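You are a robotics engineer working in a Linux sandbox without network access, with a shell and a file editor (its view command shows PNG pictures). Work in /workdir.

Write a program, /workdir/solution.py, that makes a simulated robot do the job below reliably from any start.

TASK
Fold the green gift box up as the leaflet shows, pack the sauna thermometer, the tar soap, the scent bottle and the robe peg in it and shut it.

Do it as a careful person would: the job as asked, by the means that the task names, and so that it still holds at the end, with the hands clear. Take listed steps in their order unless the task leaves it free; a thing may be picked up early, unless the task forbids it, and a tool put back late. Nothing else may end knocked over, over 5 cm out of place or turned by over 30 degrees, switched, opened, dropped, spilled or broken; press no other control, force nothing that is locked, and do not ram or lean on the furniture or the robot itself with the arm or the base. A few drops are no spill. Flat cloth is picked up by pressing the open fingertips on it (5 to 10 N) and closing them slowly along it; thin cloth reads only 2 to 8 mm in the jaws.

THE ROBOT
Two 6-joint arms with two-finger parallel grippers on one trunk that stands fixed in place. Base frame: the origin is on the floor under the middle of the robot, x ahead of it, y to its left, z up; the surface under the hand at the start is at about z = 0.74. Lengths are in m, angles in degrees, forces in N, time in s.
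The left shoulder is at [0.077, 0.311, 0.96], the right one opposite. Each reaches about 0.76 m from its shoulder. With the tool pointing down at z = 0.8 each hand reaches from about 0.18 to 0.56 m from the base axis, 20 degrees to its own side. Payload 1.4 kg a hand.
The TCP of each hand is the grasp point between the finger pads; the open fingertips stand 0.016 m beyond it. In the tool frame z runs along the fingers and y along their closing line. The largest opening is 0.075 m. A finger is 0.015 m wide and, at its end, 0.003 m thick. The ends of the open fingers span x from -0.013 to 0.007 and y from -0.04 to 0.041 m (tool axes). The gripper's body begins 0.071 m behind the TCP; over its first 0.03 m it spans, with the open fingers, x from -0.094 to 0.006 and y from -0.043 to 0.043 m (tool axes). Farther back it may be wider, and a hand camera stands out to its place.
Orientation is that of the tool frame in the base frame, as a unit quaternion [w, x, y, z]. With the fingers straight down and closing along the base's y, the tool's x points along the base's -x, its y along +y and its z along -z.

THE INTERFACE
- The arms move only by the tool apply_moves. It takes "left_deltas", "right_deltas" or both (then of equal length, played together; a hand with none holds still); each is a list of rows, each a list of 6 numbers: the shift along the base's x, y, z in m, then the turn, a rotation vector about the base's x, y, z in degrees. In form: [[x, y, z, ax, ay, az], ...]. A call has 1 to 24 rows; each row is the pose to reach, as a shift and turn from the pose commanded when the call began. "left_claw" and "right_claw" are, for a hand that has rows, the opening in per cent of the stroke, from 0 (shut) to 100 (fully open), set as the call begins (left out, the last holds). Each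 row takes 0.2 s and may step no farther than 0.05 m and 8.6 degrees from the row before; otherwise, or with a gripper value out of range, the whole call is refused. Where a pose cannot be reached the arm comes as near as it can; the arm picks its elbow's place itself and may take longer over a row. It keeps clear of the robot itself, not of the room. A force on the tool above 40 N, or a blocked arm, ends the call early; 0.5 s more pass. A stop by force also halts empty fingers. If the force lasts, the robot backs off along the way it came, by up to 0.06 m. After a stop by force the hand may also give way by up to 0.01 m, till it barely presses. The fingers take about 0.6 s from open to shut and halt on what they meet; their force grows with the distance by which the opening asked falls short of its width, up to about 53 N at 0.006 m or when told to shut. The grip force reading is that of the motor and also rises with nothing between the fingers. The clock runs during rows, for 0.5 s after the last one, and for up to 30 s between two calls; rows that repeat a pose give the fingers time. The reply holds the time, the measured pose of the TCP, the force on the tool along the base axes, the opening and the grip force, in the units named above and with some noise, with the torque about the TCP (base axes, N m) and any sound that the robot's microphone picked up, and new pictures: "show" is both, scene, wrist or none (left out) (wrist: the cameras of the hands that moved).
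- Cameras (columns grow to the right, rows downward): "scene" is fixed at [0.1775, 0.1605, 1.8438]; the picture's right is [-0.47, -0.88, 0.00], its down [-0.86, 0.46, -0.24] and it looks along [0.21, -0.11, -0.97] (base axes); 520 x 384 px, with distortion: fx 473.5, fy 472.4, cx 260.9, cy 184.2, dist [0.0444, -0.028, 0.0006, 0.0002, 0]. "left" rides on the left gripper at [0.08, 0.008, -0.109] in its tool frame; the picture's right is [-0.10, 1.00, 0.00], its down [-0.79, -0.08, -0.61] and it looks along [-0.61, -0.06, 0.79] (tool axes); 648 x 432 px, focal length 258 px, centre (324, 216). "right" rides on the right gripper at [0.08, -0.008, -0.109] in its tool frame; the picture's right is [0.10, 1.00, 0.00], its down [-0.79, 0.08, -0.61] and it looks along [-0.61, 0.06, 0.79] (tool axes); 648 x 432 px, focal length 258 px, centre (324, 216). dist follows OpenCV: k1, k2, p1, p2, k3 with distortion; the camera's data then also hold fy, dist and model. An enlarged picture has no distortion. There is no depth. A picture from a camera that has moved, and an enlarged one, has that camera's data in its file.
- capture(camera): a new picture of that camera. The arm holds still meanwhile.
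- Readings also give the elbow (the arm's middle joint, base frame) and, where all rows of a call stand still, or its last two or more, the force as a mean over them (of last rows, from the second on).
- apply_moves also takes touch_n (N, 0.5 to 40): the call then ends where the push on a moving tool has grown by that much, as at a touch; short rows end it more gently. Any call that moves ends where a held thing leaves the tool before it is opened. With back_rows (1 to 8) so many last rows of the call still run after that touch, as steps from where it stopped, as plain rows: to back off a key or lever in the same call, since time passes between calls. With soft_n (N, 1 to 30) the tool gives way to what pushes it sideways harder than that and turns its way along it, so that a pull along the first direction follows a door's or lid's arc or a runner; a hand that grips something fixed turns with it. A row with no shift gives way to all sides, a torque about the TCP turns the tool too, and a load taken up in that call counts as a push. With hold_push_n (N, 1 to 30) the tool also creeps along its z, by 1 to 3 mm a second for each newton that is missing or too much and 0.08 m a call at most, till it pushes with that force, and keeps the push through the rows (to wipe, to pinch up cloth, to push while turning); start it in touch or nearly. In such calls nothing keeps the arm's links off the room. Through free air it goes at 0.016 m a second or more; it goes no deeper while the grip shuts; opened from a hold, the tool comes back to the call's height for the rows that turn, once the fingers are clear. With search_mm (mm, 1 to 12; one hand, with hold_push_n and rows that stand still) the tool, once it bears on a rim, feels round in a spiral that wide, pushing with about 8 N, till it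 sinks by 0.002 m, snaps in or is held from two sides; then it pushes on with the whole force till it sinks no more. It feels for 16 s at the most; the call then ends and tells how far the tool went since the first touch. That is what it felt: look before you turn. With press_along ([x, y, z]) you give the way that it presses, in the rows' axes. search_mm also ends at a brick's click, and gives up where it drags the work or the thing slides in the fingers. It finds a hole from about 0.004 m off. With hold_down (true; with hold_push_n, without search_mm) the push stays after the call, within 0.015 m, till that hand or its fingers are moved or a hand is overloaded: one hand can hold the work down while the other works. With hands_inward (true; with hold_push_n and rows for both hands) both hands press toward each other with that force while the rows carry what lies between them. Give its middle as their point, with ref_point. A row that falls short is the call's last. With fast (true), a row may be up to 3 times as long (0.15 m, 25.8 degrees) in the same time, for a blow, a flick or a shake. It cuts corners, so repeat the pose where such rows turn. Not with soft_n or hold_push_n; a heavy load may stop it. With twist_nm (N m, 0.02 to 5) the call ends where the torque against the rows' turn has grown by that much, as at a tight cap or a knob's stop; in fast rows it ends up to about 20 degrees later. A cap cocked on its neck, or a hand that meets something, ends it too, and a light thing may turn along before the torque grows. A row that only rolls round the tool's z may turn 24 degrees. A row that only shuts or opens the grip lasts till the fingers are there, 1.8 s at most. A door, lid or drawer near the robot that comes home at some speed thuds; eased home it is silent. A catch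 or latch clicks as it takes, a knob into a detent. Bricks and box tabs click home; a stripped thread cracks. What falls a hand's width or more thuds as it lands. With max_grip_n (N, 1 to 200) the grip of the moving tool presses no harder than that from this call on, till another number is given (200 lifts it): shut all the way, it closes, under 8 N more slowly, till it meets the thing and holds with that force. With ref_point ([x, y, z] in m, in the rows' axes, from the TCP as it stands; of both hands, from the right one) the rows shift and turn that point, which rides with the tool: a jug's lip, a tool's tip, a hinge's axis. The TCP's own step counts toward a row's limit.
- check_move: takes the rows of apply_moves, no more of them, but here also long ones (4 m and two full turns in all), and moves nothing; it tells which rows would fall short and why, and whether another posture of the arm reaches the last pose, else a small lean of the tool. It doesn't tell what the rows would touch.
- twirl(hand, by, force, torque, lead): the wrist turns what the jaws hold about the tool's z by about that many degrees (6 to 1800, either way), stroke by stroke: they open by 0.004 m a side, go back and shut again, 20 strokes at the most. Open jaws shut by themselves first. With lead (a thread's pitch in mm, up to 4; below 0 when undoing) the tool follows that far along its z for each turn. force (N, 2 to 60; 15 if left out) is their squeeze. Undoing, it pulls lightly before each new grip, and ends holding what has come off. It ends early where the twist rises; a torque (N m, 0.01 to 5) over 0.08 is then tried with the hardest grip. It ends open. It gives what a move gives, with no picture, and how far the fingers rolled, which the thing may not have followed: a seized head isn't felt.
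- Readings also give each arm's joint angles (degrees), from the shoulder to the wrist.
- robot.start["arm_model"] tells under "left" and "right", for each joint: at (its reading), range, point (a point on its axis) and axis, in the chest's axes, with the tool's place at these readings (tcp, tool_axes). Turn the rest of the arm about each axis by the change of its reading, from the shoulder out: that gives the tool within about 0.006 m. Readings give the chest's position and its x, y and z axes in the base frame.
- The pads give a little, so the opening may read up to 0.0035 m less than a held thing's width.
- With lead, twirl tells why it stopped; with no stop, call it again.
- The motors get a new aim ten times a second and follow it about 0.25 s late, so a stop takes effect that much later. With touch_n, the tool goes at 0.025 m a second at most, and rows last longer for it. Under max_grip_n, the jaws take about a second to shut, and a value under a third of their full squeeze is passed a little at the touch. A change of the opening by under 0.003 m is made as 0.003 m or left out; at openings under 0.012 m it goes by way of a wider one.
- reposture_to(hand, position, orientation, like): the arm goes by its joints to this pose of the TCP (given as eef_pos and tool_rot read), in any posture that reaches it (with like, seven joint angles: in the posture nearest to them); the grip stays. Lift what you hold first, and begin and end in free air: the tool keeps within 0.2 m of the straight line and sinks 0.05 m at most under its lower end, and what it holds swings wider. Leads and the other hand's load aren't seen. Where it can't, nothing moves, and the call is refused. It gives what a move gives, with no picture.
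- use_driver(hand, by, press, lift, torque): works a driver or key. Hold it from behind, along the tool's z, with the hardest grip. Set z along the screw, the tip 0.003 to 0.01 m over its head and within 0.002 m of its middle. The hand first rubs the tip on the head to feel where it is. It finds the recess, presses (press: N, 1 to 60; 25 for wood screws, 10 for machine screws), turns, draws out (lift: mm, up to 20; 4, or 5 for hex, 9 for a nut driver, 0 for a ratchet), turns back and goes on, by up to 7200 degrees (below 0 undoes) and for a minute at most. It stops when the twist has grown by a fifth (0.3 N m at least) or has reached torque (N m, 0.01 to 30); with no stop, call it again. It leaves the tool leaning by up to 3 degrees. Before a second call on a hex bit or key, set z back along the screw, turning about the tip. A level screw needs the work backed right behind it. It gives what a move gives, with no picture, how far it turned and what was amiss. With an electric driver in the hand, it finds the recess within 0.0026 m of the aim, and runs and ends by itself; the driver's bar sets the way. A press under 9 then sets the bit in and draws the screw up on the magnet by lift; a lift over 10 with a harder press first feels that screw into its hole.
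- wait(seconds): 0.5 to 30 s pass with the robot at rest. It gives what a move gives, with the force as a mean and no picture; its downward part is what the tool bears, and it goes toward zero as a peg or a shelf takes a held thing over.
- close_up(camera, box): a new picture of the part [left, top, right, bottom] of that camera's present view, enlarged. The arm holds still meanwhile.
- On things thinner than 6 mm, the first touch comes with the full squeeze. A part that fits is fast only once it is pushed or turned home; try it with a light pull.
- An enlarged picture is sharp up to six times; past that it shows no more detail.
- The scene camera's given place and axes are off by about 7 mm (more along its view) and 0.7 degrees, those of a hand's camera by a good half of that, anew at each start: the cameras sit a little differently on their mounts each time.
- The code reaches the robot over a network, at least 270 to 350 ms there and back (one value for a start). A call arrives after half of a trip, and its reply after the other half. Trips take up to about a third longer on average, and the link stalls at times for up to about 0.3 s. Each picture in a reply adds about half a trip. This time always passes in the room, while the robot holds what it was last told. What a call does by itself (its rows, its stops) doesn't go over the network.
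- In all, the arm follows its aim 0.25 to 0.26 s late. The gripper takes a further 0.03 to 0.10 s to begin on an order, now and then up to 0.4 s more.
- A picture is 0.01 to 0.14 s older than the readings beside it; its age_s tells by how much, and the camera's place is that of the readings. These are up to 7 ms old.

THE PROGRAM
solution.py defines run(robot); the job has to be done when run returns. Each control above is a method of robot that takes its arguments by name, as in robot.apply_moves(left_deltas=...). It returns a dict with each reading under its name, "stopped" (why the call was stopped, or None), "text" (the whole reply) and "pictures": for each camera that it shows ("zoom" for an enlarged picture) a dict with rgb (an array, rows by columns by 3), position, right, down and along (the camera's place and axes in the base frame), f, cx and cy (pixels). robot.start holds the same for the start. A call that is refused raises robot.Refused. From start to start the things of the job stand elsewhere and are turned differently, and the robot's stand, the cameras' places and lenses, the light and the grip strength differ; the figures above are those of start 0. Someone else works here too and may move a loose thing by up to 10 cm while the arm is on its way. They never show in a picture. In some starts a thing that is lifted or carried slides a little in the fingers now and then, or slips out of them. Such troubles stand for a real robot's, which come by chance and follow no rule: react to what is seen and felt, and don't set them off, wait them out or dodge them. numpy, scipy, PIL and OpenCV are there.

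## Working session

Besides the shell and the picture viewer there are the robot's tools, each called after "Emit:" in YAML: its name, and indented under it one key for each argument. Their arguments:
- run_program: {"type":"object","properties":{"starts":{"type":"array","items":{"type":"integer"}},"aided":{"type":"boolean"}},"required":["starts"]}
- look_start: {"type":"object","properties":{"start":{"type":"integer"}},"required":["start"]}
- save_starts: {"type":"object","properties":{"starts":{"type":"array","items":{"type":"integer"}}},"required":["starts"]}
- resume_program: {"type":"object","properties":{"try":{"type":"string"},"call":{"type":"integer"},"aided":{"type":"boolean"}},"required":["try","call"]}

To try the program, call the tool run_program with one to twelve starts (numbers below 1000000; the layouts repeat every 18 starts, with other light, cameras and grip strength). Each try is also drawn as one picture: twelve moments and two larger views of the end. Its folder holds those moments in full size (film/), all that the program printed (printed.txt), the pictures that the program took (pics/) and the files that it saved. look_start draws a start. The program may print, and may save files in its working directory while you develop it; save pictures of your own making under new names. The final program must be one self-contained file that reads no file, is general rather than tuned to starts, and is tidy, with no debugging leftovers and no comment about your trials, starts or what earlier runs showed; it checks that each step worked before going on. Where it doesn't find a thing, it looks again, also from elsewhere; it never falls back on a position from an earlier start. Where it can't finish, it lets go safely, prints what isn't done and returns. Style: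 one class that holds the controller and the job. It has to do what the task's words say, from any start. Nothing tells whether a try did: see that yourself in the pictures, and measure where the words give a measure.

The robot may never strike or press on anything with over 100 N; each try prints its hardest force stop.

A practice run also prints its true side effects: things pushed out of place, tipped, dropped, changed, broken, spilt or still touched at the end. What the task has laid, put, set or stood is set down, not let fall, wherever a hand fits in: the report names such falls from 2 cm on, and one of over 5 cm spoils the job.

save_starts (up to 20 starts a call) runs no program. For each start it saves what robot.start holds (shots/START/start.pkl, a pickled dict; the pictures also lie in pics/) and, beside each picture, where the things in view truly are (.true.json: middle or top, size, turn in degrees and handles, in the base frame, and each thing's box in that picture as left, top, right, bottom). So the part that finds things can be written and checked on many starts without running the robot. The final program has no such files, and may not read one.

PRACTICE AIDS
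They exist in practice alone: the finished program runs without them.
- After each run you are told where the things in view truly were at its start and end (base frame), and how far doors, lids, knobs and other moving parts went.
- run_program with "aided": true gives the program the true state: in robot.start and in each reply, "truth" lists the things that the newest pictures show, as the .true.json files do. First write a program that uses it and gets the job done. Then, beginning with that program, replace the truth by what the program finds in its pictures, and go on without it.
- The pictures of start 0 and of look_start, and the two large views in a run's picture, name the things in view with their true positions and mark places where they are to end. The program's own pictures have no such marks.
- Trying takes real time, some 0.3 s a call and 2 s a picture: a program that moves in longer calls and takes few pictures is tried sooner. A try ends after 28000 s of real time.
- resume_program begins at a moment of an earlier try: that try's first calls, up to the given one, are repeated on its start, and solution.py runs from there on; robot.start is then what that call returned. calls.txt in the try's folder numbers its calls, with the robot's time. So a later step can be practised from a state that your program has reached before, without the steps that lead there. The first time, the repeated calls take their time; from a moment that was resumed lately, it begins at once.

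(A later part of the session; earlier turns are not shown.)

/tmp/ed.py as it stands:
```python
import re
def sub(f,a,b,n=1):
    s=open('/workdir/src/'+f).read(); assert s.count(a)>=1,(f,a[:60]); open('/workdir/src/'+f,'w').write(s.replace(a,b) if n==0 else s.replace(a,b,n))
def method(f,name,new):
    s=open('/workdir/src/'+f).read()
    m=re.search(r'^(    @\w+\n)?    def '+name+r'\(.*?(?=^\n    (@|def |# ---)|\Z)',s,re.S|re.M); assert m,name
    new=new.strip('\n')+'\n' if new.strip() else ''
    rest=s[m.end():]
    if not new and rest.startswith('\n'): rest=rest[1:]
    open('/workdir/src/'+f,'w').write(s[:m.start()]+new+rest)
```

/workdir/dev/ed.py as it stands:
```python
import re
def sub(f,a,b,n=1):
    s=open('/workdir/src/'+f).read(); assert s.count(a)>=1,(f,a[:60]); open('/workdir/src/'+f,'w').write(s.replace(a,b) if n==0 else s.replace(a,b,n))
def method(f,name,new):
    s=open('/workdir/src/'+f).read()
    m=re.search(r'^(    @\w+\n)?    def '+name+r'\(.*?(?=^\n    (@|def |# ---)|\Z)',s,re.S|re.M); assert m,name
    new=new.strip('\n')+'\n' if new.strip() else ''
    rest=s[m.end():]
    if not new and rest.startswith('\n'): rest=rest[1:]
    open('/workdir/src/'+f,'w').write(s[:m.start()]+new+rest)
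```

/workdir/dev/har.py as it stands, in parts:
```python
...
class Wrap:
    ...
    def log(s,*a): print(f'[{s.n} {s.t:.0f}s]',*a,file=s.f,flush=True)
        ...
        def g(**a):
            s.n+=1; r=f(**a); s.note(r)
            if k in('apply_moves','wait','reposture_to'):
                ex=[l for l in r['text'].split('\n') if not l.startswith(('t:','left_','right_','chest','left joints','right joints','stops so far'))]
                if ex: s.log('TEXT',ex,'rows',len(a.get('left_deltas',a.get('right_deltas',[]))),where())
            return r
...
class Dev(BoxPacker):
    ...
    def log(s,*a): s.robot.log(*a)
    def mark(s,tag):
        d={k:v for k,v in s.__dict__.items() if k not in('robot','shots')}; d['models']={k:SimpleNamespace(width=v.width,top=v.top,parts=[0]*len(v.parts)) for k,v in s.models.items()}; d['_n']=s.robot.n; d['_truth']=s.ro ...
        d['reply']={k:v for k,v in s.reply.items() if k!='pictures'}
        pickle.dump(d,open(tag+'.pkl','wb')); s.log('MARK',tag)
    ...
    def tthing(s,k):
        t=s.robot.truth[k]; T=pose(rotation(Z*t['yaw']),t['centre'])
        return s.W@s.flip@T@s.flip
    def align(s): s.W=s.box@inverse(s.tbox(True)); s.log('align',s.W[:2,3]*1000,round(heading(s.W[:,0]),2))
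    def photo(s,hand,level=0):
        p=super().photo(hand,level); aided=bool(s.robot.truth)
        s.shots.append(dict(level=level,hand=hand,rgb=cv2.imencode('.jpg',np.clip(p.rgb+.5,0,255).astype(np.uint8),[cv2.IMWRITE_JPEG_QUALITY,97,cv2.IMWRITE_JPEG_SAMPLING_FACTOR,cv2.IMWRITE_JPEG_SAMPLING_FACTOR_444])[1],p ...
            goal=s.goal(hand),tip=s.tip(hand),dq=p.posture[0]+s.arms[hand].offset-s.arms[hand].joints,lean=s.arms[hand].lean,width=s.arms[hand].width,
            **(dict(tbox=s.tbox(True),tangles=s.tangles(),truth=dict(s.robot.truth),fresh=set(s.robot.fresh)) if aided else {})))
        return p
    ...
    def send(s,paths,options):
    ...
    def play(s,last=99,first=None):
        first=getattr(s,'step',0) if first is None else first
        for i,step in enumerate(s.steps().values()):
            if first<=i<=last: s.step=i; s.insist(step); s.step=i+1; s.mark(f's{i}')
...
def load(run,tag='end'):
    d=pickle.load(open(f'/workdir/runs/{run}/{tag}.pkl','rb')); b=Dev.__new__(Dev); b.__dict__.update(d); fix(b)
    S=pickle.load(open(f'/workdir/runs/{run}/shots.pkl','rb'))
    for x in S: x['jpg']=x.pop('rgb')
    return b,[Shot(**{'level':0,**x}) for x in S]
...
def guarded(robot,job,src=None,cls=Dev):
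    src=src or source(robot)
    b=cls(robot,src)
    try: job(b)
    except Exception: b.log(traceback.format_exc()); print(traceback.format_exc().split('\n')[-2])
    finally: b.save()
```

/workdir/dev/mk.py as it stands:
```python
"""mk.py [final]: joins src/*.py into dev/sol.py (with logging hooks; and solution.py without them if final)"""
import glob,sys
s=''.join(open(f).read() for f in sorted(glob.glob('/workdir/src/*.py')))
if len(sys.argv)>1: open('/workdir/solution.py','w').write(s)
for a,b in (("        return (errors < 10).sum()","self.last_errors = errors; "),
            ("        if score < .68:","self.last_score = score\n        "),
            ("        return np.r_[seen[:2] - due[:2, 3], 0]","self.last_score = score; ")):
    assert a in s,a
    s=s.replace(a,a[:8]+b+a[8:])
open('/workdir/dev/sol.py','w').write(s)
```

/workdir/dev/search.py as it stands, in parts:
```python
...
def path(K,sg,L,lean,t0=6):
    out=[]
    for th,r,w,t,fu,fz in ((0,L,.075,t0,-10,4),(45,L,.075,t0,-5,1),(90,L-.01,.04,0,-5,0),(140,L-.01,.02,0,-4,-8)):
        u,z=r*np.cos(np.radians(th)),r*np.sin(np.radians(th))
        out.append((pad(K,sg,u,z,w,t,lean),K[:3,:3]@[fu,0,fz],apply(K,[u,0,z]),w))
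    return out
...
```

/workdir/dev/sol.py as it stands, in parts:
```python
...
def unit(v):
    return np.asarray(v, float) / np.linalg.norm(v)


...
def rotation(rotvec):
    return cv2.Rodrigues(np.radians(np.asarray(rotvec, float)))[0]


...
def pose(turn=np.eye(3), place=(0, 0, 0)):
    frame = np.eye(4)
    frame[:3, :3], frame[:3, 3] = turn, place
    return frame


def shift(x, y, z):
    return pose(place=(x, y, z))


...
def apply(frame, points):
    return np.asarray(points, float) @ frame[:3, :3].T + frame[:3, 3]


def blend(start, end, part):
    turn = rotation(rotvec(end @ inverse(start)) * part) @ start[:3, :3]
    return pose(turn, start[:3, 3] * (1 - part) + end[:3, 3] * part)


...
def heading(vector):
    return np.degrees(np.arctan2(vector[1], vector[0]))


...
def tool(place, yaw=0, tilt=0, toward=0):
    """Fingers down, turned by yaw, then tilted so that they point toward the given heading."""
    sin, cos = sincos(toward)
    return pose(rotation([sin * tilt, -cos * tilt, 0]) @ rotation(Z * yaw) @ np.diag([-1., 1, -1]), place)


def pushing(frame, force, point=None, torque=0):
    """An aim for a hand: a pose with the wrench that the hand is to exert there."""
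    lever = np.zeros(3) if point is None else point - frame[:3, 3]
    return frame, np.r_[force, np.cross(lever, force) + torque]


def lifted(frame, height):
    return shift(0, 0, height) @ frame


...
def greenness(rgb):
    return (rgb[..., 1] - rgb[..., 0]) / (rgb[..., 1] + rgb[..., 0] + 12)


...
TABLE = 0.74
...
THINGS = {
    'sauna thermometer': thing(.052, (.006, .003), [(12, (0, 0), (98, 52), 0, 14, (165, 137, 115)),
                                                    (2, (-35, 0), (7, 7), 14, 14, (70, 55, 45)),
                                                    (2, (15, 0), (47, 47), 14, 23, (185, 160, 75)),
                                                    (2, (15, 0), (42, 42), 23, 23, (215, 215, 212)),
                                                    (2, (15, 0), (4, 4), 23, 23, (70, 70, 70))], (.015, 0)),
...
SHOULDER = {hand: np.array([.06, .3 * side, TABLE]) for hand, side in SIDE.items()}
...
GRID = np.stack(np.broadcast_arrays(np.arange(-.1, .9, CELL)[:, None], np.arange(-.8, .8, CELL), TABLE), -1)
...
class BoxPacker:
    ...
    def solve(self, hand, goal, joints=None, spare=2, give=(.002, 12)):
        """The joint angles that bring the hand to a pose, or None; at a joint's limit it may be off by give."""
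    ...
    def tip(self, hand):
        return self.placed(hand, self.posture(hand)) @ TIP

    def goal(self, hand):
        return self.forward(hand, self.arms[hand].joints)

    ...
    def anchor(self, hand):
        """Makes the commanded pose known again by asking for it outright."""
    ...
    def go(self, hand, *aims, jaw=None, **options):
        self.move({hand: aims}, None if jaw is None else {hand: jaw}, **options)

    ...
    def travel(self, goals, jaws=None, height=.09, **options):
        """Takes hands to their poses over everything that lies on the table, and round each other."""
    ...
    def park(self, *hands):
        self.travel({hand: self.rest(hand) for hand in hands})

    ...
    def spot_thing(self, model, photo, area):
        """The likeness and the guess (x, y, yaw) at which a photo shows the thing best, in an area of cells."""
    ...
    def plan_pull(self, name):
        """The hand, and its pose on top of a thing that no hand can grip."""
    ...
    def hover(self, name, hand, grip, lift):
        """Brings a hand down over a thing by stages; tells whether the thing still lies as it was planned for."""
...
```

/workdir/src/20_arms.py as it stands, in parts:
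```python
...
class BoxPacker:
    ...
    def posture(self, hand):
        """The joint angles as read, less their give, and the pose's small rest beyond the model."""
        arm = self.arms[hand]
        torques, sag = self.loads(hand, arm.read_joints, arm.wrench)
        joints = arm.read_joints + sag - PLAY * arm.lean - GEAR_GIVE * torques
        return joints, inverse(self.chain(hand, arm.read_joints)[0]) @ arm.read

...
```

View /tmp/m.png

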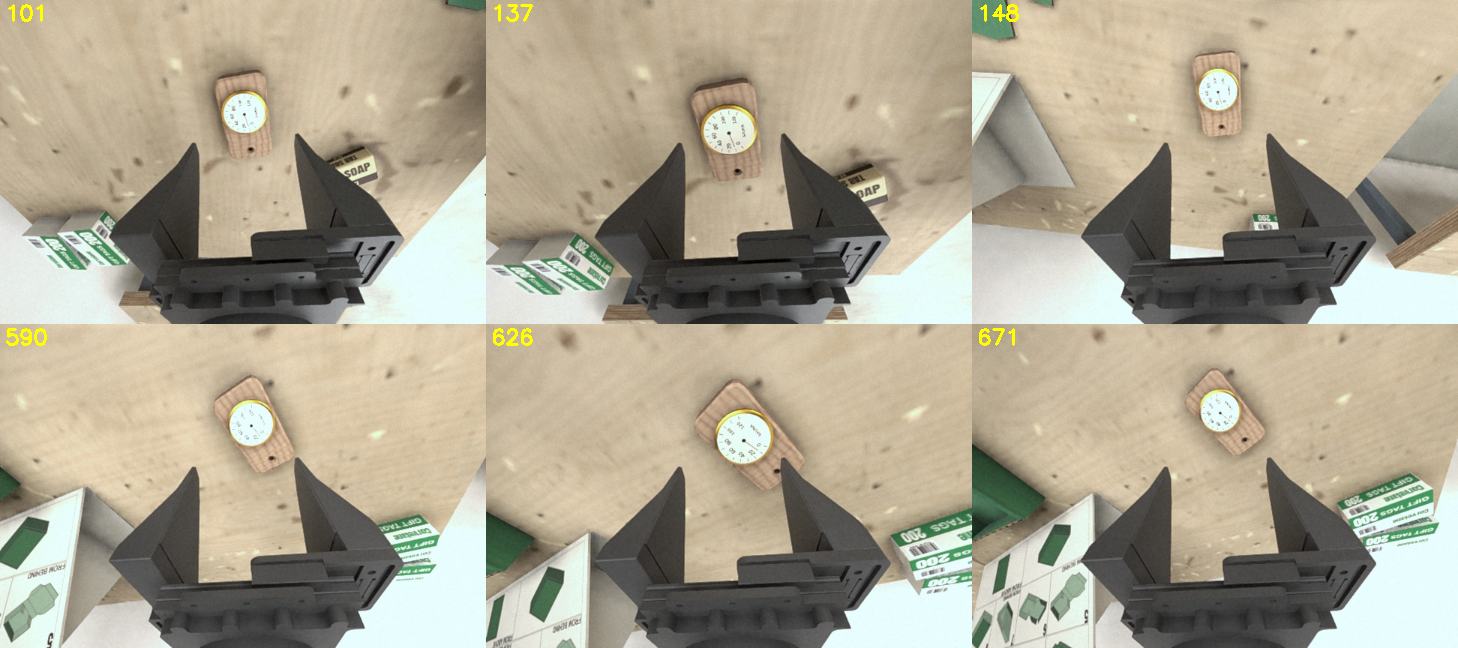

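```bash
cd /workdir; cat > /tmp/v.py <<'E'
import sys,glob; sys.path.insert(0,'/workdir/dev')
from har import *
b,S=load('135_start363')
w=b.arms[L].white; g=w[1]/w; print('gains',g)
for n in (101,137,148,590,626,671):
    s=[s for s in S if s.n==n][0]; rgb=s.rgb.copy()
    bright=rgb[...,1]>245; bright[250:]=0; bright[:,:200]=0; bright[:,450:]=0
    out=[n,int(bright.sum()),np.median(rgb[bright],0) if bright.any() else None, round(float((greenness(rgb[bright])>.04).mean()),2)]
    b.box=s.box; b.angles=s.angles
    for fixed in (0,1):
        p=SimpleNamespace(hand=s.hand,rgb=np.minimum(rgb,255*g.min()).astype(np.float32) if fixed else rgb,posture=s.posture,width=s.width,level=0)
        area=np.linalg.norm(GRID-[*s.tip[:2,3],TABLE],axis=2)<.14
        sc,gu=b.spot_thing(THINGS['sauna thermometer'],p,area); out+=[round(float(sc),2),gu.round(3)]
    print(*out)
G=[]
for f in sorted(glob.glob('/workdir/runs/1[23][0-9]_*/end.pkl')):
    d=pickle.load(open(f,'rb')); G+=[a.white[1]/a.white for a in d['arms'].values()]
G=np.array(G); print(len(G),np.percentile(G,[0,1,5,50,95,99,100],axis=0).T)
E
OMP_NUM_THREADS=1 timeout 300 python3 /tmp/v.py
```

```text
gains [0.9119 1.     1.0063]
101 1968 [233. 254. 251.] 0.69 0.58 [  0.436   0.368 278.65 ] 0.88 [  0.436   0.369 278.65 ]
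137 846 [233. 249. 233.] 0.14 0.89 [  0.436   0.367 278.95 ] 0.89 [  0.436   0.367 278.95 ]
148 1813 [233. 254. 254.] 0.71 0.51 [  0.457   0.423 196.   ] 0.89 [  0.457   0.423 196.6  ]
590 2347 [233. 254. 254.] 0.71 0.46 [  0.458   0.422 196.   ] 0.89 [  0.458   0.422 196.6  ]
626 3137 [233. 254. 246.] 0.69 0.63 [  0.458   0.422 194.65 ] 0.9 [  0.458   0.422 194.95 ]
671 1814 [233. 254. 253.] 0.69 0.58 [  0.457   0.423 197.05 ] 0.9 [  0.457   0.423 196.6  ]
188 [[0.8401 0.8887 0.9241 0.9789 1.043  1.0653 1.0752]
 [1.     1.     1.     1.     1.     1.     1.    ]
 [0.9157 0.9396 0.9682 1.0227 1.0852 1.1085 1.1138]]
```

```bash
cd /workdir; python3 - <<'E'
import sys; sys.path.insert(0,'/workdir/dev')
from ed import *
method('20_arms.py','straightened','''
    def straightened(self, hand, picture):
        """A picture with its colour cast taken out; what is overexposed stays white."""
        gains = self.arms[hand].white[1] / self.arms[hand].white
        rgb = np.minimum(picture['rgb'] * gains, 255 * gains.min())
        return np.ascontiguousarray(rgb[:, ::-1] if self.mirrored else rgb, np.float32)
''')
E
python3 dev/mk.py
for r in runs/1[1-3][0-9]_*; do grep -q "~ pull" $r/log.txt 2>/dev/null && { n=${r##*start}; echo "$r L$((n%18)) $(grep "~ pull\|TROUBLE.*pull" $r/log.txt | sed 's/.*~ pull[0-9]* *//; s/.*TROUBLE.*/STOP/; s/b\[[-0-9 ]*\]//' | tr -s ' ' | tr '\n' ';' | cut -c1-230)"; }; done
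cat > /tmp/v.py <<'E'
import sys; sys.path.insert(0,'/workdir/dev')
from har import *
b,S=load('135_start356')
ims=[]
for n in (416,420,431,438,459,482):
    s=[s for s in S if s.n==n][0]; im=cv2.resize(s.rgb,(486,324)); cv2.putText(im,str(n),(5,20),0,.7,(255,255,0),2); ims.append(im)
    print(n,s.tip[:3,3],(s.posture[0]).round(0),np.degrees(np.arccos(-s.tip[2,2])).round(0))
cv2.imwrite('/tmp/m.png',np.clip(np.vstack([np.hstack(ims[i:i+3]) for i in (0,3)]),0,255).astype(np.uint8)[...,::-1])
E
OMP_NUM_THREADS=1 timeout 100 python3 /tmp/v.py
```

```text
runs/111_start192 L12  l[2 -3 -1]w0; l[1 0 -1]w0;
runs/111_start193 L13  r[0 1 2]w0; r[0 0 0]w0; r[0 1 1]w0; r[-1 -1 0]w0; r[0 1 1]w0; r[0 1 1]w0; r[0 1 1]w0; r[0 0 1]w0; r[1 1 1]w0; r[2 0 0]w0;
runs/112_start194 L14  l[3 1 -3]w0; l[1 0 0]w0;
runs/122_start246 L12  l[3 -1 -1]w0F11; l[1 0 1]w0F2;
runs/122_start248 L14  l[3 -1 -3]w0F10; l[0 -1 1]w0F2;
runs/124_start266 L14  l[2 -1 -3]w0F6; l[0 0 1]w0F3;
runs/127_start283 L13  r[3 -1 1]w0F6; r[0 1 0]w0F2; r[3 2 1]w0F7; r[1 0 2]w0F3;
runs/127_start284 L14  l[1 -3 -2]w0F9; l[0 -1 1]w0F3;
runs/128_start310 L4  l[2 0 -1]w0F7; l[2 1 0]w0F2; r[2 3 2]w0F8; r[1 -3 -1]w0F3;
runs/128_start312 L6  r[2 2 -1]w0F7; r[0 0 1]w0F3;
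runs/129_start320 L14  l[4 -1 -2]w0F7; l[0 -1 1]w0F2;
runs/129_start321 L15  l[1 -1 -1]w0F6; l[1 0 0]w0F3;
runs/132_start334 L10  l[1 -1 0]w0F6; l[1 0 0]w0F2;
runs/132_start336 L12  l[1 -2 -1]w0F8; l[1 1 -1]w0F2;
runs/132_start338 L14  l[3 0 -3]w0F11; l[0 0 1]w0F2;
runs/132_start339 L15  l[2 1 -1]w0F9; l[-2 1 -1]w0F2; l[0 0 0]w0F6; l[0 2 1]w0F4;
runs/132_start341 L17  l[1 -1 4]w0F10; l[0 1 0]w0F3; l[3 -2 4]w0F11; l[-2 0 0]w0F3; l[0 0 0]w0F8;STOP; l[3 0 1]w0F9; l[1 -1 1]w0F3; l[1 -6 8]w0F11; l[0 1 0]w0F3;
runs/132_start342 L0  r[4 1 -1]w0F6; r[-1 0 0]w0F4;
runs/135_start356 L14 l[1 2 -3]w0F7;l[0 0 0]w0F4;STOP;l[0 1 -3]w0F5;l[1 0 1]w0F3;l[4 0 -7]w0F5;l[0 0 0]w0F1;STOP;
runs/135_start357 L15 l[-2 0 -1]w0F5;l[0 1 0]w0F3;
416 [0.6883 0.1784 0.7882] [12. 66. 49. 24. 91. -1.] 40.0
420 [0.7336 0.2202 0.7886] [ 7. 69. 50. 11. 85. -6.] 50.0
431 [0.7308 0.2212 0.8595] [ 7. 63. 45. 21. 88. -4.] 50.0
438 [0.7332 0.2216 0.7857] [ 7. 69. 51.  9. 89. -3.] 50.0
459 [0.5388 0.2323 0.861 ] [  9.  20. 120. -11.  90.  -2.] 50.0
482 [0.7328 0.222  0.7876] [ 8. 68. 51.  9. 91. -1.] 50.0
```

View /tmp/m.png

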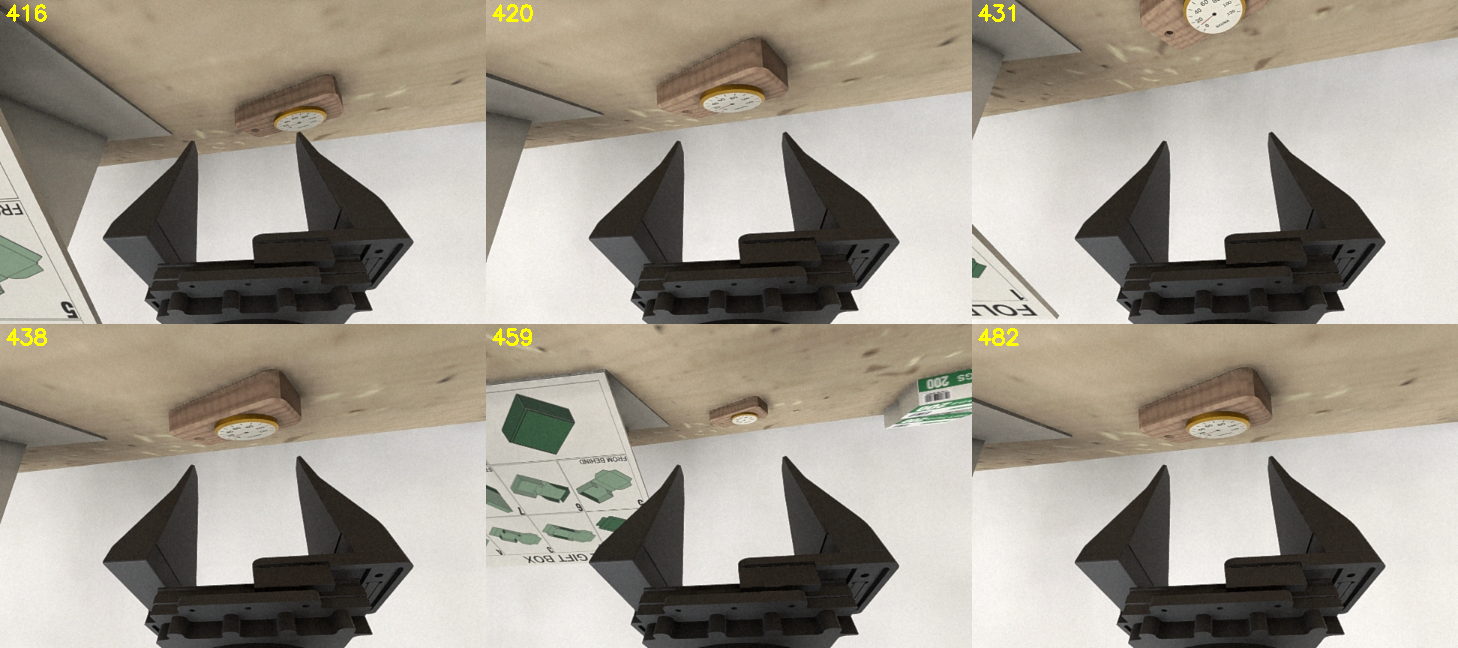

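```bash
cd /workdir; cat > solution.py <<'E'
import sys; sys.path.insert(0,'/workdir/dev')
from har import *
N='sauna thermometer'
class D(Dev):
    def look_at(s,name,hand):
        super().look_at(name,hand); s.log('LOOK',s.things[name][:2,3],round(heading(s.things[name][:,0])),'true',s.robot.truth[name]['centre'],s.robot.truth[name]['yaw'])
    def pull(s,name,hand,touch):
        s.mark('pull'); send=s.send
        def slow(paths,options):
            for i in range(len(paths[hand])):
                send({hand:paths[hand][i:i+1]},dict(options)); a=s.arms[hand]
                s.log('ROW',i,s.tip(hand)[:3,3],s.reply[a.name+'_contact_force'],s.reply[a.name+'_joint angles'])
        try: super().pull(name,hand,touch)
        finally: s.log('AFTER',s.robot.truth[name]['centre'])
def job(b):
    b.robot.capture(camera='scene'); b.align() if 'green gift box' in b.robot.truth else None
    b.log('true',b.robot.truth.get(N),b.things[N][:2,3])
    b.play(12,12)
def run(robot): guarded(robot,job,cls=D)
E
```

```text
(no output)
```

Emit:
resume_program:
  try: "135_start356"
  call: 412
  aided: true

```text
start 356: the program ran to its end; ended at 1500 s after 201 calls; force stops 2, the hardest at 40 N; side effects: none; picture: runs/136_start356/film.png
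truly, at the start (base frame, m): green gift box middle [0.365, -0.029, 0.741], turned -174.0 degrees; sauna thermometer middle [0.694, 0.162, 0.752], turned 120.0 degrees; green gift box inside top [0.365, -0.031, 0.743], turned -174.0 degrees; tar soap middle [0.257, 0.306, 0.752], turned -16.0 degrees; scent bottle middle [0.486, -0.429, 0.752], turned 154.0 degrees; robe peg middle [0.285, -0.439, 0.755], turned 101.0 degrees; green gift box front wall middle [0.354, 0.076, 0.742], turned to 0.0 degrees (shut 90.0, open 0.0); green gift box wall top middle [0.351, 0.103, 0.742], turned to 0.0 degrees (shut 90.0, open 0.0); green gift box inner wall middle [0.348, 0.13, 0.742], turned to 0.0 degrees (shut 90.0, open 0.0); green gift box right front ear middle [0.229, 0.064, 0.742], turned to 0.0 degrees (shut 90.0, open 0.0); green gift box right back ear middle [0.251, -0.147, 0.741], turned to 0.0 degrees (shut 90.0, open 0.0); green gift box right side middle [0.24, -0.042, 0.741], turned to 0.0 degrees (shut 90.0, open 0.0); green gift box left front ear middle [0.478, 0.091, 0.742], turned to -0.0 degrees (shut 90.0, open 0.0); green gift box back wall middle [0.376, -0.134, 0.741], turned to 0.0 degrees (shut 90.0, open 0.0); green gift box right lid wing middle [0.272, -0.25, 0.741], turned to 0.0 degrees (shut 90.0, open 0.0); green gift box lid middle [0.386, -0.234, 0.742], turned to -0.0 degrees (shut 90.0, open 0.0)
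truly, at the end (base frame, m): green gift box middle [0.35, -0.002, 0.741], turned 179.0 degrees; sauna thermometer middle [0.739, 0.204, 0.752], turned 109.0 degrees; green gift box inside top [0.35, -0.004, 0.743], turned 179.0 degrees; tar soap middle [0.328, 0.415, 0.752], turned 24.0 degrees; scent bottle middle [0.486, -0.429, 0.752], turned 154.0 degrees; robe peg middle [0.285, -0.439, 0.755], turned 101.0 degrees; green gift box wall top middle [0.351, 0.076, 0.79], turned to 85.6 degrees (shut 90.0, open 0.0); green gift box inner wall middle [0.351, 0.073, 0.766], turned to 93.5 degrees (shut 90.0, open 0.0); green gift box front wall middle [0.351, 0.08, 0.766], turned to 89.4 degrees (shut 90.0, open 0.0); green gift box lid flap middle [0.346, -0.295, 0.758], turned to 57.3 degrees (shut 90.0, open 0.0); green gift box lid middle [0.347, -0.208, 0.742], turned to -0.0 degrees (shut 90.0, open 0.0); green gift box right side middle [0.249, -0.001, 0.766], turned to 91.5 degrees (shut 90.0, open 0.0); green gift box left side middle [0.45, -0.003, 0.766], turned to 91.5 degrees (shut 90.0, open 0.0); green gift box right lid wing middle [0.252, -0.21, 0.76], turned to 95.5 degrees (shut 90.0, open 0.0); green gift box left lid wing middle [0.442, -0.213, 0.76], turned to 96.3 degrees (shut 90.0, open 0.0); green gift box right back ear middle [0.275, -0.079, 0.765], turned to 91.7 degrees (shut 90.0, open 0.0)
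truly, parts that move: green gift box front wall turns from 90 (shut) to 0 (open) degrees: 0 at the start, -1.4 to 90.6 on the way, 89.4 at the end; green gift box wall top turns from 90 (shut) to 0 (open) degrees: 0 at the start, -0.2 to 97.9 on the way, 85.6 at the end; green gift box inner wall turns from 90 (shut) to 0 (open) degrees: 0 at the start, 0 to 109.7 on the way, 93.5 at the end; green gift box right front ear turns from 90 (shut) to 0 (open) degrees: 0 at the start, -76.8 to 160.7 on the way, 89.6 at the end; green gift box right back ear turns from 90 (shut) to 0 (open) degrees: 0 at the start, -76.8 to 163 on the way, 91.7 at the end; green gift box right side turns from 90 (shut) to 0 (open) degrees: 0 at the start, 0 to 160.3 on the way, 91.5 at the end; green gift box left front ear turns from 90 (shut) to 0 (open) degrees: -0 at the start, -75.2 to 162.3 on the way, 89.6 at the end; green gift box back wall turns from 90 (shut) to 0 (open) degrees: 0 at the start, -1.4 to 0.3 on the way, 0 at the end
sol.Unfinished: the sauna thermometer is not in the box
```

```bash
cd /workdir; d=$(ls -d runs/* | tail -1); echo $d; grep -v "let_" $d/log.txt | cut -c1-200 | head -60
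```

```text
runs/136_start356
[413 961s] align [ 2.9683 -0.3464] 0.64
[413 961s] true {'name': 'sauna thermometer', 'centre': [0.694, 0.162, 0.752], 'size': [0.098, 0.052, 0.024], 'yaw': 120.0, 'tilt': 0, 'foot_top_z': [0.74, 0.764]} [0.6773 0.1805]
[415 966s] thing ometer 1 0.87 err 4,4,2 at 0.69,0.17 tilt 0
[415 966s] LOOK [0.6892 0.1709] 122 true [0.694, 0.162, 0.752] 120.0
[417 971s] thing ometer 1 0.63 
[432 995s] thing ometer 10 0.82 err 18,15,1 at 0.72,0.22 tilt 0
[433 1021s] LOOK [0.7182 0.221 ] 111 true [0.738, 0.202, 0.752] 110.0
[435 1024s] thing ometer 1 0.85 err 4,5,2 at 0.73,0.21 tilt 0
[435 1024s] LOOK [0.7323 0.2118] 113 true [0.738, 0.202, 0.752] 110.0
[437 1029s] thing ometer 1 0.71 err 3,7,6 at 0.73,0.21 tilt 0
[437 1029s] LOOK [0.7313 0.2105] 116 true [0.738, 0.202, 0.752] 110.0
[437 1029s] MARK pull
[438 1032s] ~ pull85 front=89 wt=86 iw=94 flap=57 ns=92 nfe=90 nbe=92 nw=96 fs=92 ffe=90 fbe=89 fw=96 b[0 0] l[3 -1 -3]w0F4
[440 1039s] ~ pull86  b[0 0] l[2 0 4]w0F4
[440 1039s] AFTER [0.738, 0.202, 0.752]
[442 1041s] thing ometer 1 0.24 
[457 1064s] thing ometer 10 0.82 err 17,16,2 at 0.72,0.22 tilt 0
[458 1089s] LOOK [0.7178 0.2203] 112 true [0.738, 0.202, 0.752] 110.0
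[461 1094s] seen 0.353,0.001,180 e-0,0,0.0 
[463 1100s] thing ometer 1 0.85 err 4,6,3 at 0.73,0.21 tilt 0
[463 1100s] LOOK [0.7313 0.2111] 114 true [0.738, 0.202, 0.752] 110.0
[465 1105s] thing ometer 1 0.52 
[480 1129s] thing ometer 10 0.83 err 17,16,1 at 0.72,0.22 tilt 0
[481 1155s] LOOK [0.718  0.2204] 112 true [0.738, 0.202, 0.752] 110.0
[481 1155s] MARK pull
[482 1156s] ~ pull85  b[0 0] l[-1 0 -3]w0F7
[483 1158s] TEXT ['stopped in row 5 (left hand): the force on the tool passed its limit at 40 N (the readings are from after the stop); the commanded pose is now the measured one'] rows 13 <genexpr>:1
[483 1158s] ~ pull86  b[0 0] l[0 -1 0]w0F2
[483 1158s] AFTER [0.738, 0.202, 0.752]
[483 1158s] TROUBLE stopped in row 5 (left hand): the force on the tool passed its limit at 40 N (the readings are from after the stop); the commanded pose is now the measured one | attempt:1944>pull:
[492 1176s] thing ometer 1 0.87 err 4,5,2 at 0.73,0.21 tilt 0
[492 1176s] LOOK [0.7322 0.2119] 113 true [0.738, 0.202, 0.752] 110.0
[495 1182s] seen 0.353,0.001,180 e-0,0,0.0 
[497 1188s] thing ometer 1 0.86 err 3,5,2 at 0.73,0.21 tilt 0
[497 1188s] LOOK [0.7327 0.2105] 113 true [0.738, 0.202, 0.752] 110.0
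[499 1193s] thing ometer 1 0.70 err 2,8,5 at 0.73,0.21 tilt 0
[499 1193s] LOOK [0.7303 0.2088] 116 true [0.738, 0.202, 0.752] 110.0
[499 1193s] MARK pull
[500 1196s] ~ pull85  b[0 0] l[1 1 -2]w0F3
[502 1203s] ~ pull86  b[0 0] l[0 -1 1]w0F2
[502 1203s] AFTER [0.739, 0.204, 0.752]
[504 1205s] thing ometer 1 0.24 
[519 1228s] thing ometer 10 0.82 err 17,16,2 at 0.72,0.22 tilt 0
[520 1253s] LOOK [0.7192 0.2221] 111 true [0.739, 0.204, 0.752] 109.0
[523 1258s] seen 0.353,0.001,180 e-0,0,0.0 
[525 1265s] thing ometer 1 0.85 err 3,7,3 at 0.73,0.21 tilt 0
[525 1265s] LOOK [0.7322 0.2126] 113 true [0.739, 0.204, 0.752] 109.0
[527 1269s] thing ometer 1 0.72 err 4,7,7 at 0.73,0.21 tilt 0
[527 1269s] LOOK [0.7315 0.2128] 116 true [0.739, 0.204, 0.752] 109.0
[527 1269s] MARK pull
[528 1272s] ~ pull85  b[0 0] l[0 0 -3]w0F6
[530 1279s] ~ pull86  b[0 0] l[0 0 0]w0F5
[530 1279s] AFTER [0.739, 0.204, 0.752]
[532 1282s] thing ometer 1 0.47 
[547 1305s] thing ometer 10 0.81 err 18,16,2 at 0.72,0.22 tilt 0
[548 1329s] LOOK [0.7187 0.2236] 111 true [0.739, 0.204, 0.752] 109.0
[551 1334s] seen 0.353,0.001,180 e-0,0,-0.0 
[553 1341s] thing ometer 1 0.85 err 3,7,3 at 0.73,0.21 tilt 0
[553 1341s] LOOK [0.7321 0.2126] 113 true [0.739, 0.204, 0.752] 109.0
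[555 1345s] thing ometer 1 0.71 err 3,7,6 at 0.73,0.21 tilt 0
```

```bash
cd /workdir; cat > solution.py <<'E'
import sys; sys.path.insert(0,'/workdir/dev')
from har import *
N='sauna thermometer'
def job(b):
    b.robot.capture(camera='scene'); b.align(); b.loose=[]
    for _ in range(3):
        hand,grip,_,lift=b.plan_pull(N)
        if b.hover(N,hand,grip,lift): break
    b.mark('ready'); a=b.arms[hand]
    def row(t): b.log('ROW',t,((b.tip(hand)-b.goal(hand))[:3,3]*1000).round(1),'z',round(b.tip(hand)[2,3],4),b.reply['left_contact_force'],b.reply['left_joint angles'],b.robot.truth[N]['centre'],b.robot.truth[N]['tilt'])
    def trial(tag,press,step,drag=1.5,single=False,far=.024,pic=False):
        b.things[N]=b.tthing(N); b.things[N][2,3]=TABLE
        hand,grip,_,lift=b.plan_pull(N); touch=b.things[N]@grip
        way=unit((SHOULDER[hand]-touch[:3,3])*[1,1,0]); aim=shift(*way*far)@touch
        b.log('TRIAL',tag,'tilt',np.degrees(np.arccos(-touch[2,2])).round(),b.solve(hand,touch).round())
        try:
            b.go(hand,lifted(touch,.02),jaw=0,hold=2)
            b.go(hand,lifted(touch,.006),touch,pushing(touch,-press*Z),jaw=0,ramp=2); row('down')
            if pic: b.photo(hand); b.robot.capture(camera='scene')
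            if single:
                b.go(hand,pushing(touch,way*drag-press*Z)); row('lean')
                for k in range(1,5): b.go(hand,pushing(blend(touch,aim,k/4),way*drag-press*Z)); row(k)
            else: b.go(hand,pushing(touch,way*drag-press*Z),pushing(aim,way*drag-press*Z),step=step); row('end')
            if pic: b.photo(hand)
            b.go(hand,aim,lifted(aim,.03),step=.01); row('up')
        except RuntimeError as e:
            b.log('STOP'); b.go(hand,lifted(b.goal(hand),.03)); b.anchor(hand)
    trial('single4',4,.01,single=True,pic=True)
    trial('fast4',4,.01)
    trial('slow4',4,.003)
    trial('single7',7,.01,single=True,pic=True)
    trial('slow7',7,.003)
def run(robot): guarded(robot,job)
E
```

```text
(no output)
```

Emit:
resume_program:
  try: "135_start356"
  call: 412
  aided: true

```text
start 356: the program ran to its end; ended at 1026 s after 39 calls; force stops 0; side effects: none; picture: runs/137_start356/film.png
truly, at the start (base frame, m): green gift box middle [0.365, -0.029, 0.741], turned -174.0 degrees; sauna thermometer middle [0.694, 0.162, 0.752], turned 120.0 degrees; green gift box inside top [0.365, -0.031, 0.743], turned -174.0 degrees; tar soap middle [0.257, 0.306, 0.752], turned -16.0 degrees; scent bottle middle [0.486, -0.429, 0.752], turned 154.0 degrees; robe peg middle [0.285, -0.439, 0.755], turned 101.0 degrees; green gift box front wall middle [0.354, 0.076, 0.742], turned to 0.0 degrees (shut 90.0, open 0.0); green gift box wall top middle [0.351, 0.103, 0.742], turned to 0.0 degrees (shut 90.0, open 0.0); green gift box inner wall middle [0.348, 0.13, 0.742], turned to 0.0 degrees (shut 90.0, open 0.0); green gift box right front ear middle [0.229, 0.064, 0.742], turned to 0.0 degrees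 (shut 90.0, open 0.0); green gift box right back ear middle [0.251, -0.147, 0.741], turned to 0.0 degrees (shut 90.0, open 0.0); green gift box right side middle [0.24, -0.042, 0.741], turned to 0.0 degrees (shut 90.0, open 0.0); green gift box left front ear middle [0.478, 0.091, 0.742], turned to -0.0 degrees (shut 90.0, open 0.0); green gift box back wall middle [0.376, -0.134, 0.741], turned to 0.0 degrees (shut 90.0, open 0.0); green gift box right lid wing middle [0.272, -0.25, 0.741], turned to 0.0 degrees (shut 90.0, open 0.0); green gift box lid middle [0.386, -0.234, 0.742], turned to -0.0 degrees (shut 90.0, open 0.0)
truly, at the end (base frame, m): green gift box middle [0.35, -0.002, 0.741], turned 179.0 degrees; sauna thermometer middle [0.746, 0.204, 0.752], turned 103.0 degrees; green gift box inside top [0.35, -0.004, 0.743], turned 179.0 degrees; tar soap middle [0.328, 0.415, 0.752], turned 24.0 degrees; scent bottle middle [0.486, -0.429, 0.752], turned 154.0 degrees; robe peg middle [0.285, -0.439, 0.755], turned 101.0 degrees; green gift box lid flap middle [0.346, -0.295, 0.758], turned to 57.3 degrees (shut 90.0, open 0.0); green gift box right lid wing middle [0.252, -0.21, 0.76], turned to 95.5 degrees (shut 90.0, open 0.0); green gift box lid middle [0.347, -0.208, 0.742], turned to -0.0 degrees (shut 90.0, open 0.0); green gift box left lid wing middle [0.442, -0.213, 0.76], turned to 96.3 degrees (shut 90.0, open 0.0); green gift box left side middle [0.45, -0.003, 0.766], turned to 91.5 degrees (shut 90.0, open 0.0); leaflet middle [0.642, -0.139, 0.873], turned -98.0 degrees; green gift box back wall middle [0.348, -0.108, 0.742], turned to 0.0 degrees (shut 90.0, open 0.0); green gift box wall top middle [0.351, 0.076, 0.79], turned to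 85.6 degrees (shut 90.0, open 0.0); green gift box front wall middle [0.351, 0.08, 0.766], turned to 89.4 degrees (shut 90.0, open 0.0); green gift box right back ear middle [0.275, -0.079, 0.765], turned to 91.7 degrees (shut 90.0, open 0.0)
truly, parts that move: green gift box front wall turns from 90 (shut) to 0 (open) degrees: 0 at the start, 0 to 89.4 on the way, 89.4 at the end; green gift box wall top turns from 90 (shut) to 0 (open) degrees: 0 at the start, 0 to 85.6 on the way, 85.6 at the end; green gift box inner wall turns from 90 (shut) to 0 (open) degrees: 0 at the start, 0 to 93.5 on the way, 93.5 at the end; green gift box right front ear turns from 90 (shut) to 0 (open) degrees: 0 at the start, 0 to 0 on the way, 0 at the end; green gift box right back ear turns from 90 (shut) to 0 (open) degrees: 0 at the start, 0 to 91.7 on the way, 91.7 at the end; green gift box right side turns from 90 (shut) to 0 (open) degrees: 0 at the start, 0 to 91.5 on the way, 91.5 at the end; green gift box left front ear turns from 90 (shut) to 0 (open) degrees: -0 at the start, -0 to -0 on the way, -0 at the end; green gift box back wall turns from 90 (shut) to 0 (open) degrees: 0 at the start, 0 to 0 on the way, 0 at the end
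```

```bash
cd /workdir; d=$(ls -d runs/* | tail -1); echo $d; grep "ROW\|TRIAL\|STOP\|MARK\|Error" $d/log.txt | sed 's/ [0-9]*s\]//; s/  */ /g' | cut -c1-200 | head -60
```

```text
runs/137_start356
[421 MARK ready
[421 TRIAL single4 tilt 50.0 [ 7. 73. 47. 10. 90. 0.]
[423 ROW down [-2.1 0.4 -2.6] z 0.7658 [5.3, 0.1, 4.0] [7.6, 72.5, 0.0, 47.8, 8.8, 89.5, -2.4] [0.738, 0.202, 0.752] 0
[426 ROW lean [-2.8 0.4 -3.2] z 0.7652 [-7.7, 0.5, 7.0] [7.6, 72.6, 0.0, 47.7, 9.2, 89.5, -2.4] [0.738, 0.202, 0.752] 0
[427 ROW 1 [-4.1 0.6 -2.9] z 0.7654 [9.0, -0.9, 2.5] [7.6, 70.4, 0.0, 51.4, 8.2, 89.6, -2.5] [0.738, 0.202, 0.752] 0
[428 ROW 2 [-5.2 0.7 -3. ] z 0.7654 [6.8, -1.0, 3.5] [7.6, 68.4, 0.0, 55.4, 6.5, 89.5, -2.5] [0.738, 0.202, 0.752] 0
[429 ROW 3 [-5.1 0.5 -2.8] z 0.7655 [8.3, 0.0, 2.6] [7.7, 66.5, 0.0, 59.2, 4.5, 89.5, -2.4] [0.738, 0.202, 0.752] 0
[430 ROW 4 [-17.2 1.9 -17.8] z 0.7506 [1.6, 0.6, 0.2] [7.7, 65.3, 0.0, 63.4, 4.4, 89.5, -2.4] [0.738, 0.202, 0.752] 0
[432 ROW up [0.2 0.2 0.6] z 0.799 [3.1, -0.6, -1.9] [7.6, 61.6, 0.0, 61.6, 4.7, 89.6, -2.5] [0.74, 0.203, 0.752] 0
[432 TRIAL fast4 tilt 50.0 [ 7. 74. 45. 11. 90. 0.]
[434 ROW down [-1.9 -0.4 -2.6] z 0.7658 [6.6, -1.0, 3.7] [7.5, 73.5, 0.0, 45.7, 9.8, 89.7, -2.2] [0.74, 0.203, 0.752] 0
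[435 ROW end [-17.5 0.7 -18. ] z 0.7504 [1.8, -0.2, 0.7] [7.6, 66.2, 0.0, 61.4, 5.9, 89.7, -2.3] [0.74, 0.203, 0.752] 0
[436 ROW up [ 0.6 -0. 1.5] z 0.7999 [6.0, -0.9, -1.2] [7.5, 62.4, 0.0, 59.9, 5.7, 89.7, -2.3] [0.742, 0.203, 0.752] 0
[436 TRIAL slow4 tilt 50.0 [ 7. 75. 43. 12. 90. 0.]
[438 ROW down [-1.5 -1.3 -3.2] z 0.7652 [-7.7, 1.7, 6.8] [7.6, 74.7, 0.0, 43.6, 10.9, 89.7, -2.2] [0.742, 0.203, 0.752] 0
[439 ROW end [-19.3 1.5 -22.2] z 0.7462 [4.8, -0.6, -1.2] [7.5, 66.8, 0.0, 61.0, 5.9, 89.6, -2.2] [0.743, 0.203, 0.752] 0
[440 ROW up [-1.5 -0.8 -0.3] z 0.798 [-1.3, 0.2, -2.1] [7.5, 63.0, 0.0, 58.7, 6.7, 89.7, -2.2] [0.744, 0.203, 0.752] 0
[440 TRIAL single7 tilt 50.0 [ 7. 76. 41. 13. 90. 0.]
[442 ROW down [-2.7 -0.3 -2.7] z 0.7657 [-2.6, 0.8, 8.3] [7.4, 75.1, 0.0, 42.5, 11.9, 89.6, -2.1] [0.744, 0.203, 0.752] 0
[445 STOP
[447 TRIAL slow7 tilt 50.0 [ 7. 76. 41. 13. 90. 0.]
[449 ROW down [-0.9 -1.2 -2.6] z 0.7658 [4.5, -0.6, 5.2] [7.2, 75.8, 0.0, 41.1, 12.6, 88.9, -2.8] [0.744, 0.203, 0.752] 0
[450 ROW end [-22.4 1.3 -26. ] z 0.7424 [3.1, -0.4, 4.6] [7.3, 67.9, 0.0, 59.0, 8.3, 88.9, -2.9] [0.744, 0.203, 0.752] 0
[451 ROW up [ 0.5 -0.7 1.2] z 0.7995 [3.4, 0.0, -2.2] [7.2, 63.6, 0.0, 57.7, 6.5, 88.9, -2.9] [0.746, 0.204, 0.752] 0
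[451 MARK end
```

```bash
cd /workdir; cat > solution.py <<'E'
import sys; sys.path.insert(0,'/workdir/dev')
from har import *
N='sauna thermometer'
def job(b):
    b.robot.capture(camera='scene'); b.align(); b.loose=[]
    for _ in range(3):
        hand,grip,_,lift=b.plan_pull(N)
        if b.hover(N,hand,grip,lift): break
    def trial(name,hand,tilt,roll=0,jaw=0,press=4,far=.015,off=(0,0),z=None,drag=1.5):
        P=b.tthing(name); P[2,3]=TABLE; m=THINGS[name]
        top=apply(P,m.grip*[2,0,0]+Z*(z or m.top)); way=unit((SHOULDER[hand]-top)*[1,1,0]); yaw=heading(-way)
        top=top-way*off[0]+np.cross(Z,way)*off[1]
        T=tool(top,yaw,tilt,yaw)@pose(rotation(Z*roll))
        ends=apply(T,[(x,y,0) for x in (-.005,.007) for y in (-jaw/2-.003,jaw/2+.003)])
        touch=shift(*top-ends[np.abs(ends[:,2]-ends[:,2].min())<1e-4].mean(0))@T; aim=shift(*way*far)@touch
        j=b.solve(hand,touch); tag=f'{name[-6:]} tilt {tilt} roll {roll} jaw {jaw} off {off} press {press} far {far}'
        if j is None or b.solve(hand,lifted(touch,.02)) is None: return b.log('RES',tag,'unreachable')
        c0=np.array(b.robot.truth[name]['centre'])
        try:
            b.travel({hand:lifted(touch,.025)},{hand:jaw},height=.06,hold=2)
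            b.go(hand,lifted(touch,.006),touch,pushing(touch,-press*Z),ramp=2); e0=(b.tip(hand)-b.goal(hand))[:3,3]; t0=b.tip(hand)[:3,3]
            b.go(hand,pushing(touch,way*drag-press*Z),pushing(aim,way*drag-press*Z),step=.005); e1=(b.tip(hand)-b.goal(hand))[:3,3]
            c1=np.array(b.robot.truth[name]['centre'])
            b.log('RES',tag,'elbow',j[2].round(),'dz',round(e0[2]*1000),round(e1[2]*1000),'hand',round((b.tip(hand)[:3,3]-t0)@way*1000),'thing',round((c1-c0)@way*1000))
            b.go(hand,aim,lifted(aim,.03),step=.01)
        except RuntimeError as e:
            b.log('RES',tag,'STOP',str(e)[:40]); b.go(hand,lifted(b.goal(hand),.03)); b.anchor(hand)
    trial(N,L,55,far=.01); trial(N,L,50,jaw=.02,far=.01); trial(N,L,50,roll=30,far=.01); trial(N,L,50,roll=90,far=.01); trial(N,L,46,far=.01); trial(N,L,43,far=.01); trial(N,L,40,far=.01)
    trial(N,L,50,off=(0,.05),z=.014,far=.01)
    b.park(L); B='scent bottle'
    b.travel({R:tool([.486,-.429,.86],-15)},{R:0}); b.photo(R)
    for t in (55,50,45,40,30): trial(B,R,t,far=.01)
    for t,r in ((50,90),(50,-45),(40,180)): trial(B,R,t,roll=r,far=.01)
def run(robot): guarded(robot,job)
E
```

```text
(no output)
```

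Emit:
resume_program:
  try: "135_start356"
  call: 412
  aided: true

```text
start 356: the program ran to its end; ended at 1115 s after 72 calls; force stops 0; side effects: none; picture: runs/138_start356/film.png
truly, at the start (base frame, m): green gift box middle [0.365, -0.029, 0.741], turned -174.0 degrees; sauna thermometer middle [0.694, 0.162, 0.752], turned 120.0 degrees; green gift box inside top [0.365, -0.031, 0.743], turned -174.0 degrees; tar soap middle [0.257, 0.306, 0.752], turned -16.0 degrees; scent bottle middle [0.486, -0.429, 0.752], turned 154.0 degrees; robe peg middle [0.285, -0.439, 0.755], turned 101.0 degrees; green gift box front wall middle [0.354, 0.076, 0.742], turned to 0.0 degrees (shut 90.0, open 0.0); green gift box wall top middle [0.351, 0.103, 0.742], turned to 0.0 degrees (shut 90.0, open 0.0); green gift box inner wall middle [0.348, 0.13, 0.742], turned to 0.0 degrees (shut 90.0, open 0.0); green gift box right front ear middle [0.229, 0.064, 0.742], turned to 0.0 degrees (shut 90.0, open 0.0); green gift box right back ear middle [0.251, -0.147, 0.741], turned to 0.0 degrees (shut 90.0, open 0.0); green gift box right side middle [0.24, -0.042, 0.741], turned to 0.0 degrees (shut 90.0, open 0.0); green gift box left front ear middle [0.478, 0.091, 0.742], turned to -0.0 degrees (shut 90.0, open 0.0); green gift box back wall middle [0.376, -0.134, 0.741], turned to 0.0 degrees (shut 90.0, open 0.0); green gift box right lid wing middle [0.272, -0.25, 0.741], turned to 0.0 degrees (shut 90.0, open 0.0); green gift box lid middle [0.386, -0.234, 0.742], turned to -0.0 degrees (shut 90.0, open 0.0)
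truly, at the end (base frame, m): green gift box middle [0.35, -0.002, 0.741], turned 179.0 degrees; sauna thermometer middle [0.721, 0.205, 0.752], turned 110.0 degrees; tar soap middle [0.328, 0.415, 0.752], turned 24.0 degrees; scent bottle middle [0.441, -0.414, 0.752], turned 155.0 degrees; green gift box lid flap middle [0.346, -0.295, 0.758], turned to 57.3 degrees (shut 90.0, open 0.0); green gift box left lid wing middle [0.442, -0.213, 0.76], turned to 96.3 degrees (shut 90.0, open 0.0); green gift box lid middle [0.347, -0.208, 0.742], turned to -0.0 degrees (shut 90.0, open 0.0); green gift box back wall middle [0.348, -0.108, 0.742], turned to 0.0 degrees (shut 90.0, open 0.0); leaflet middle [0.642, -0.139, 0.873], turned -98.0 degrees; green gift box left back ear middle [0.423, -0.082, 0.765], turned to 89.2 degrees (shut 90.0, open 0.0); green gift box right back ear middle [0.275, -0.079, 0.765], turned to 91.7 degrees (shut 90.0, open 0.0); green gift box wall top middle [0.351, 0.076, 0.79], turned to 85.6 degrees (shut 90.0, open 0.0); green gift box front wall middle [0.351, 0.08, 0.766], turned to 89.4 degrees (shut 90.0, open 0.0); green gift box left side middle [0.45, -0.003, 0.766], turned to 91.5 degrees (shut 90.0, open 0.0)
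truly, parts that move: green gift box front wall turns from 90 (shut) to 0 (open) degrees: 0 at the start, 0 to 89.4 on the way, 89.4 at the end; green gift box wall top turns from 90 (shut) to 0 (open) degrees: 0 at the start, 0 to 85.6 on the way, 85.6 at the end; green gift box inner wall turns from 90 (shut) to 0 (open) degrees: 0 at the start, 0 to 93.5 on the way, 93.5 at the end; green gift box right front ear turns from 90 (shut) to 0 (open) degrees: 0 at the start, 0 to 0 on the way, 0 at the end; green gift box right back ear turns from 90 (shut) to 0 (open) degrees: 0 at the start, 0 to 91.7 on the way, 91.7 at the end; green gift box right side turns from 90 (shut) to 0 (open) degrees: 0 at the start, 0 to 91.5 on the way, 91.5 at the end; green gift box left front ear turns from 90 (shut) to 0 (open) degrees: -0 at the start, -0 to -0 on the way, -0 at the end; green gift box back wall turns from 90 (shut) to 0 (open) degrees: 0 at the start, 0 to 0 on the way, 0 at the end
```

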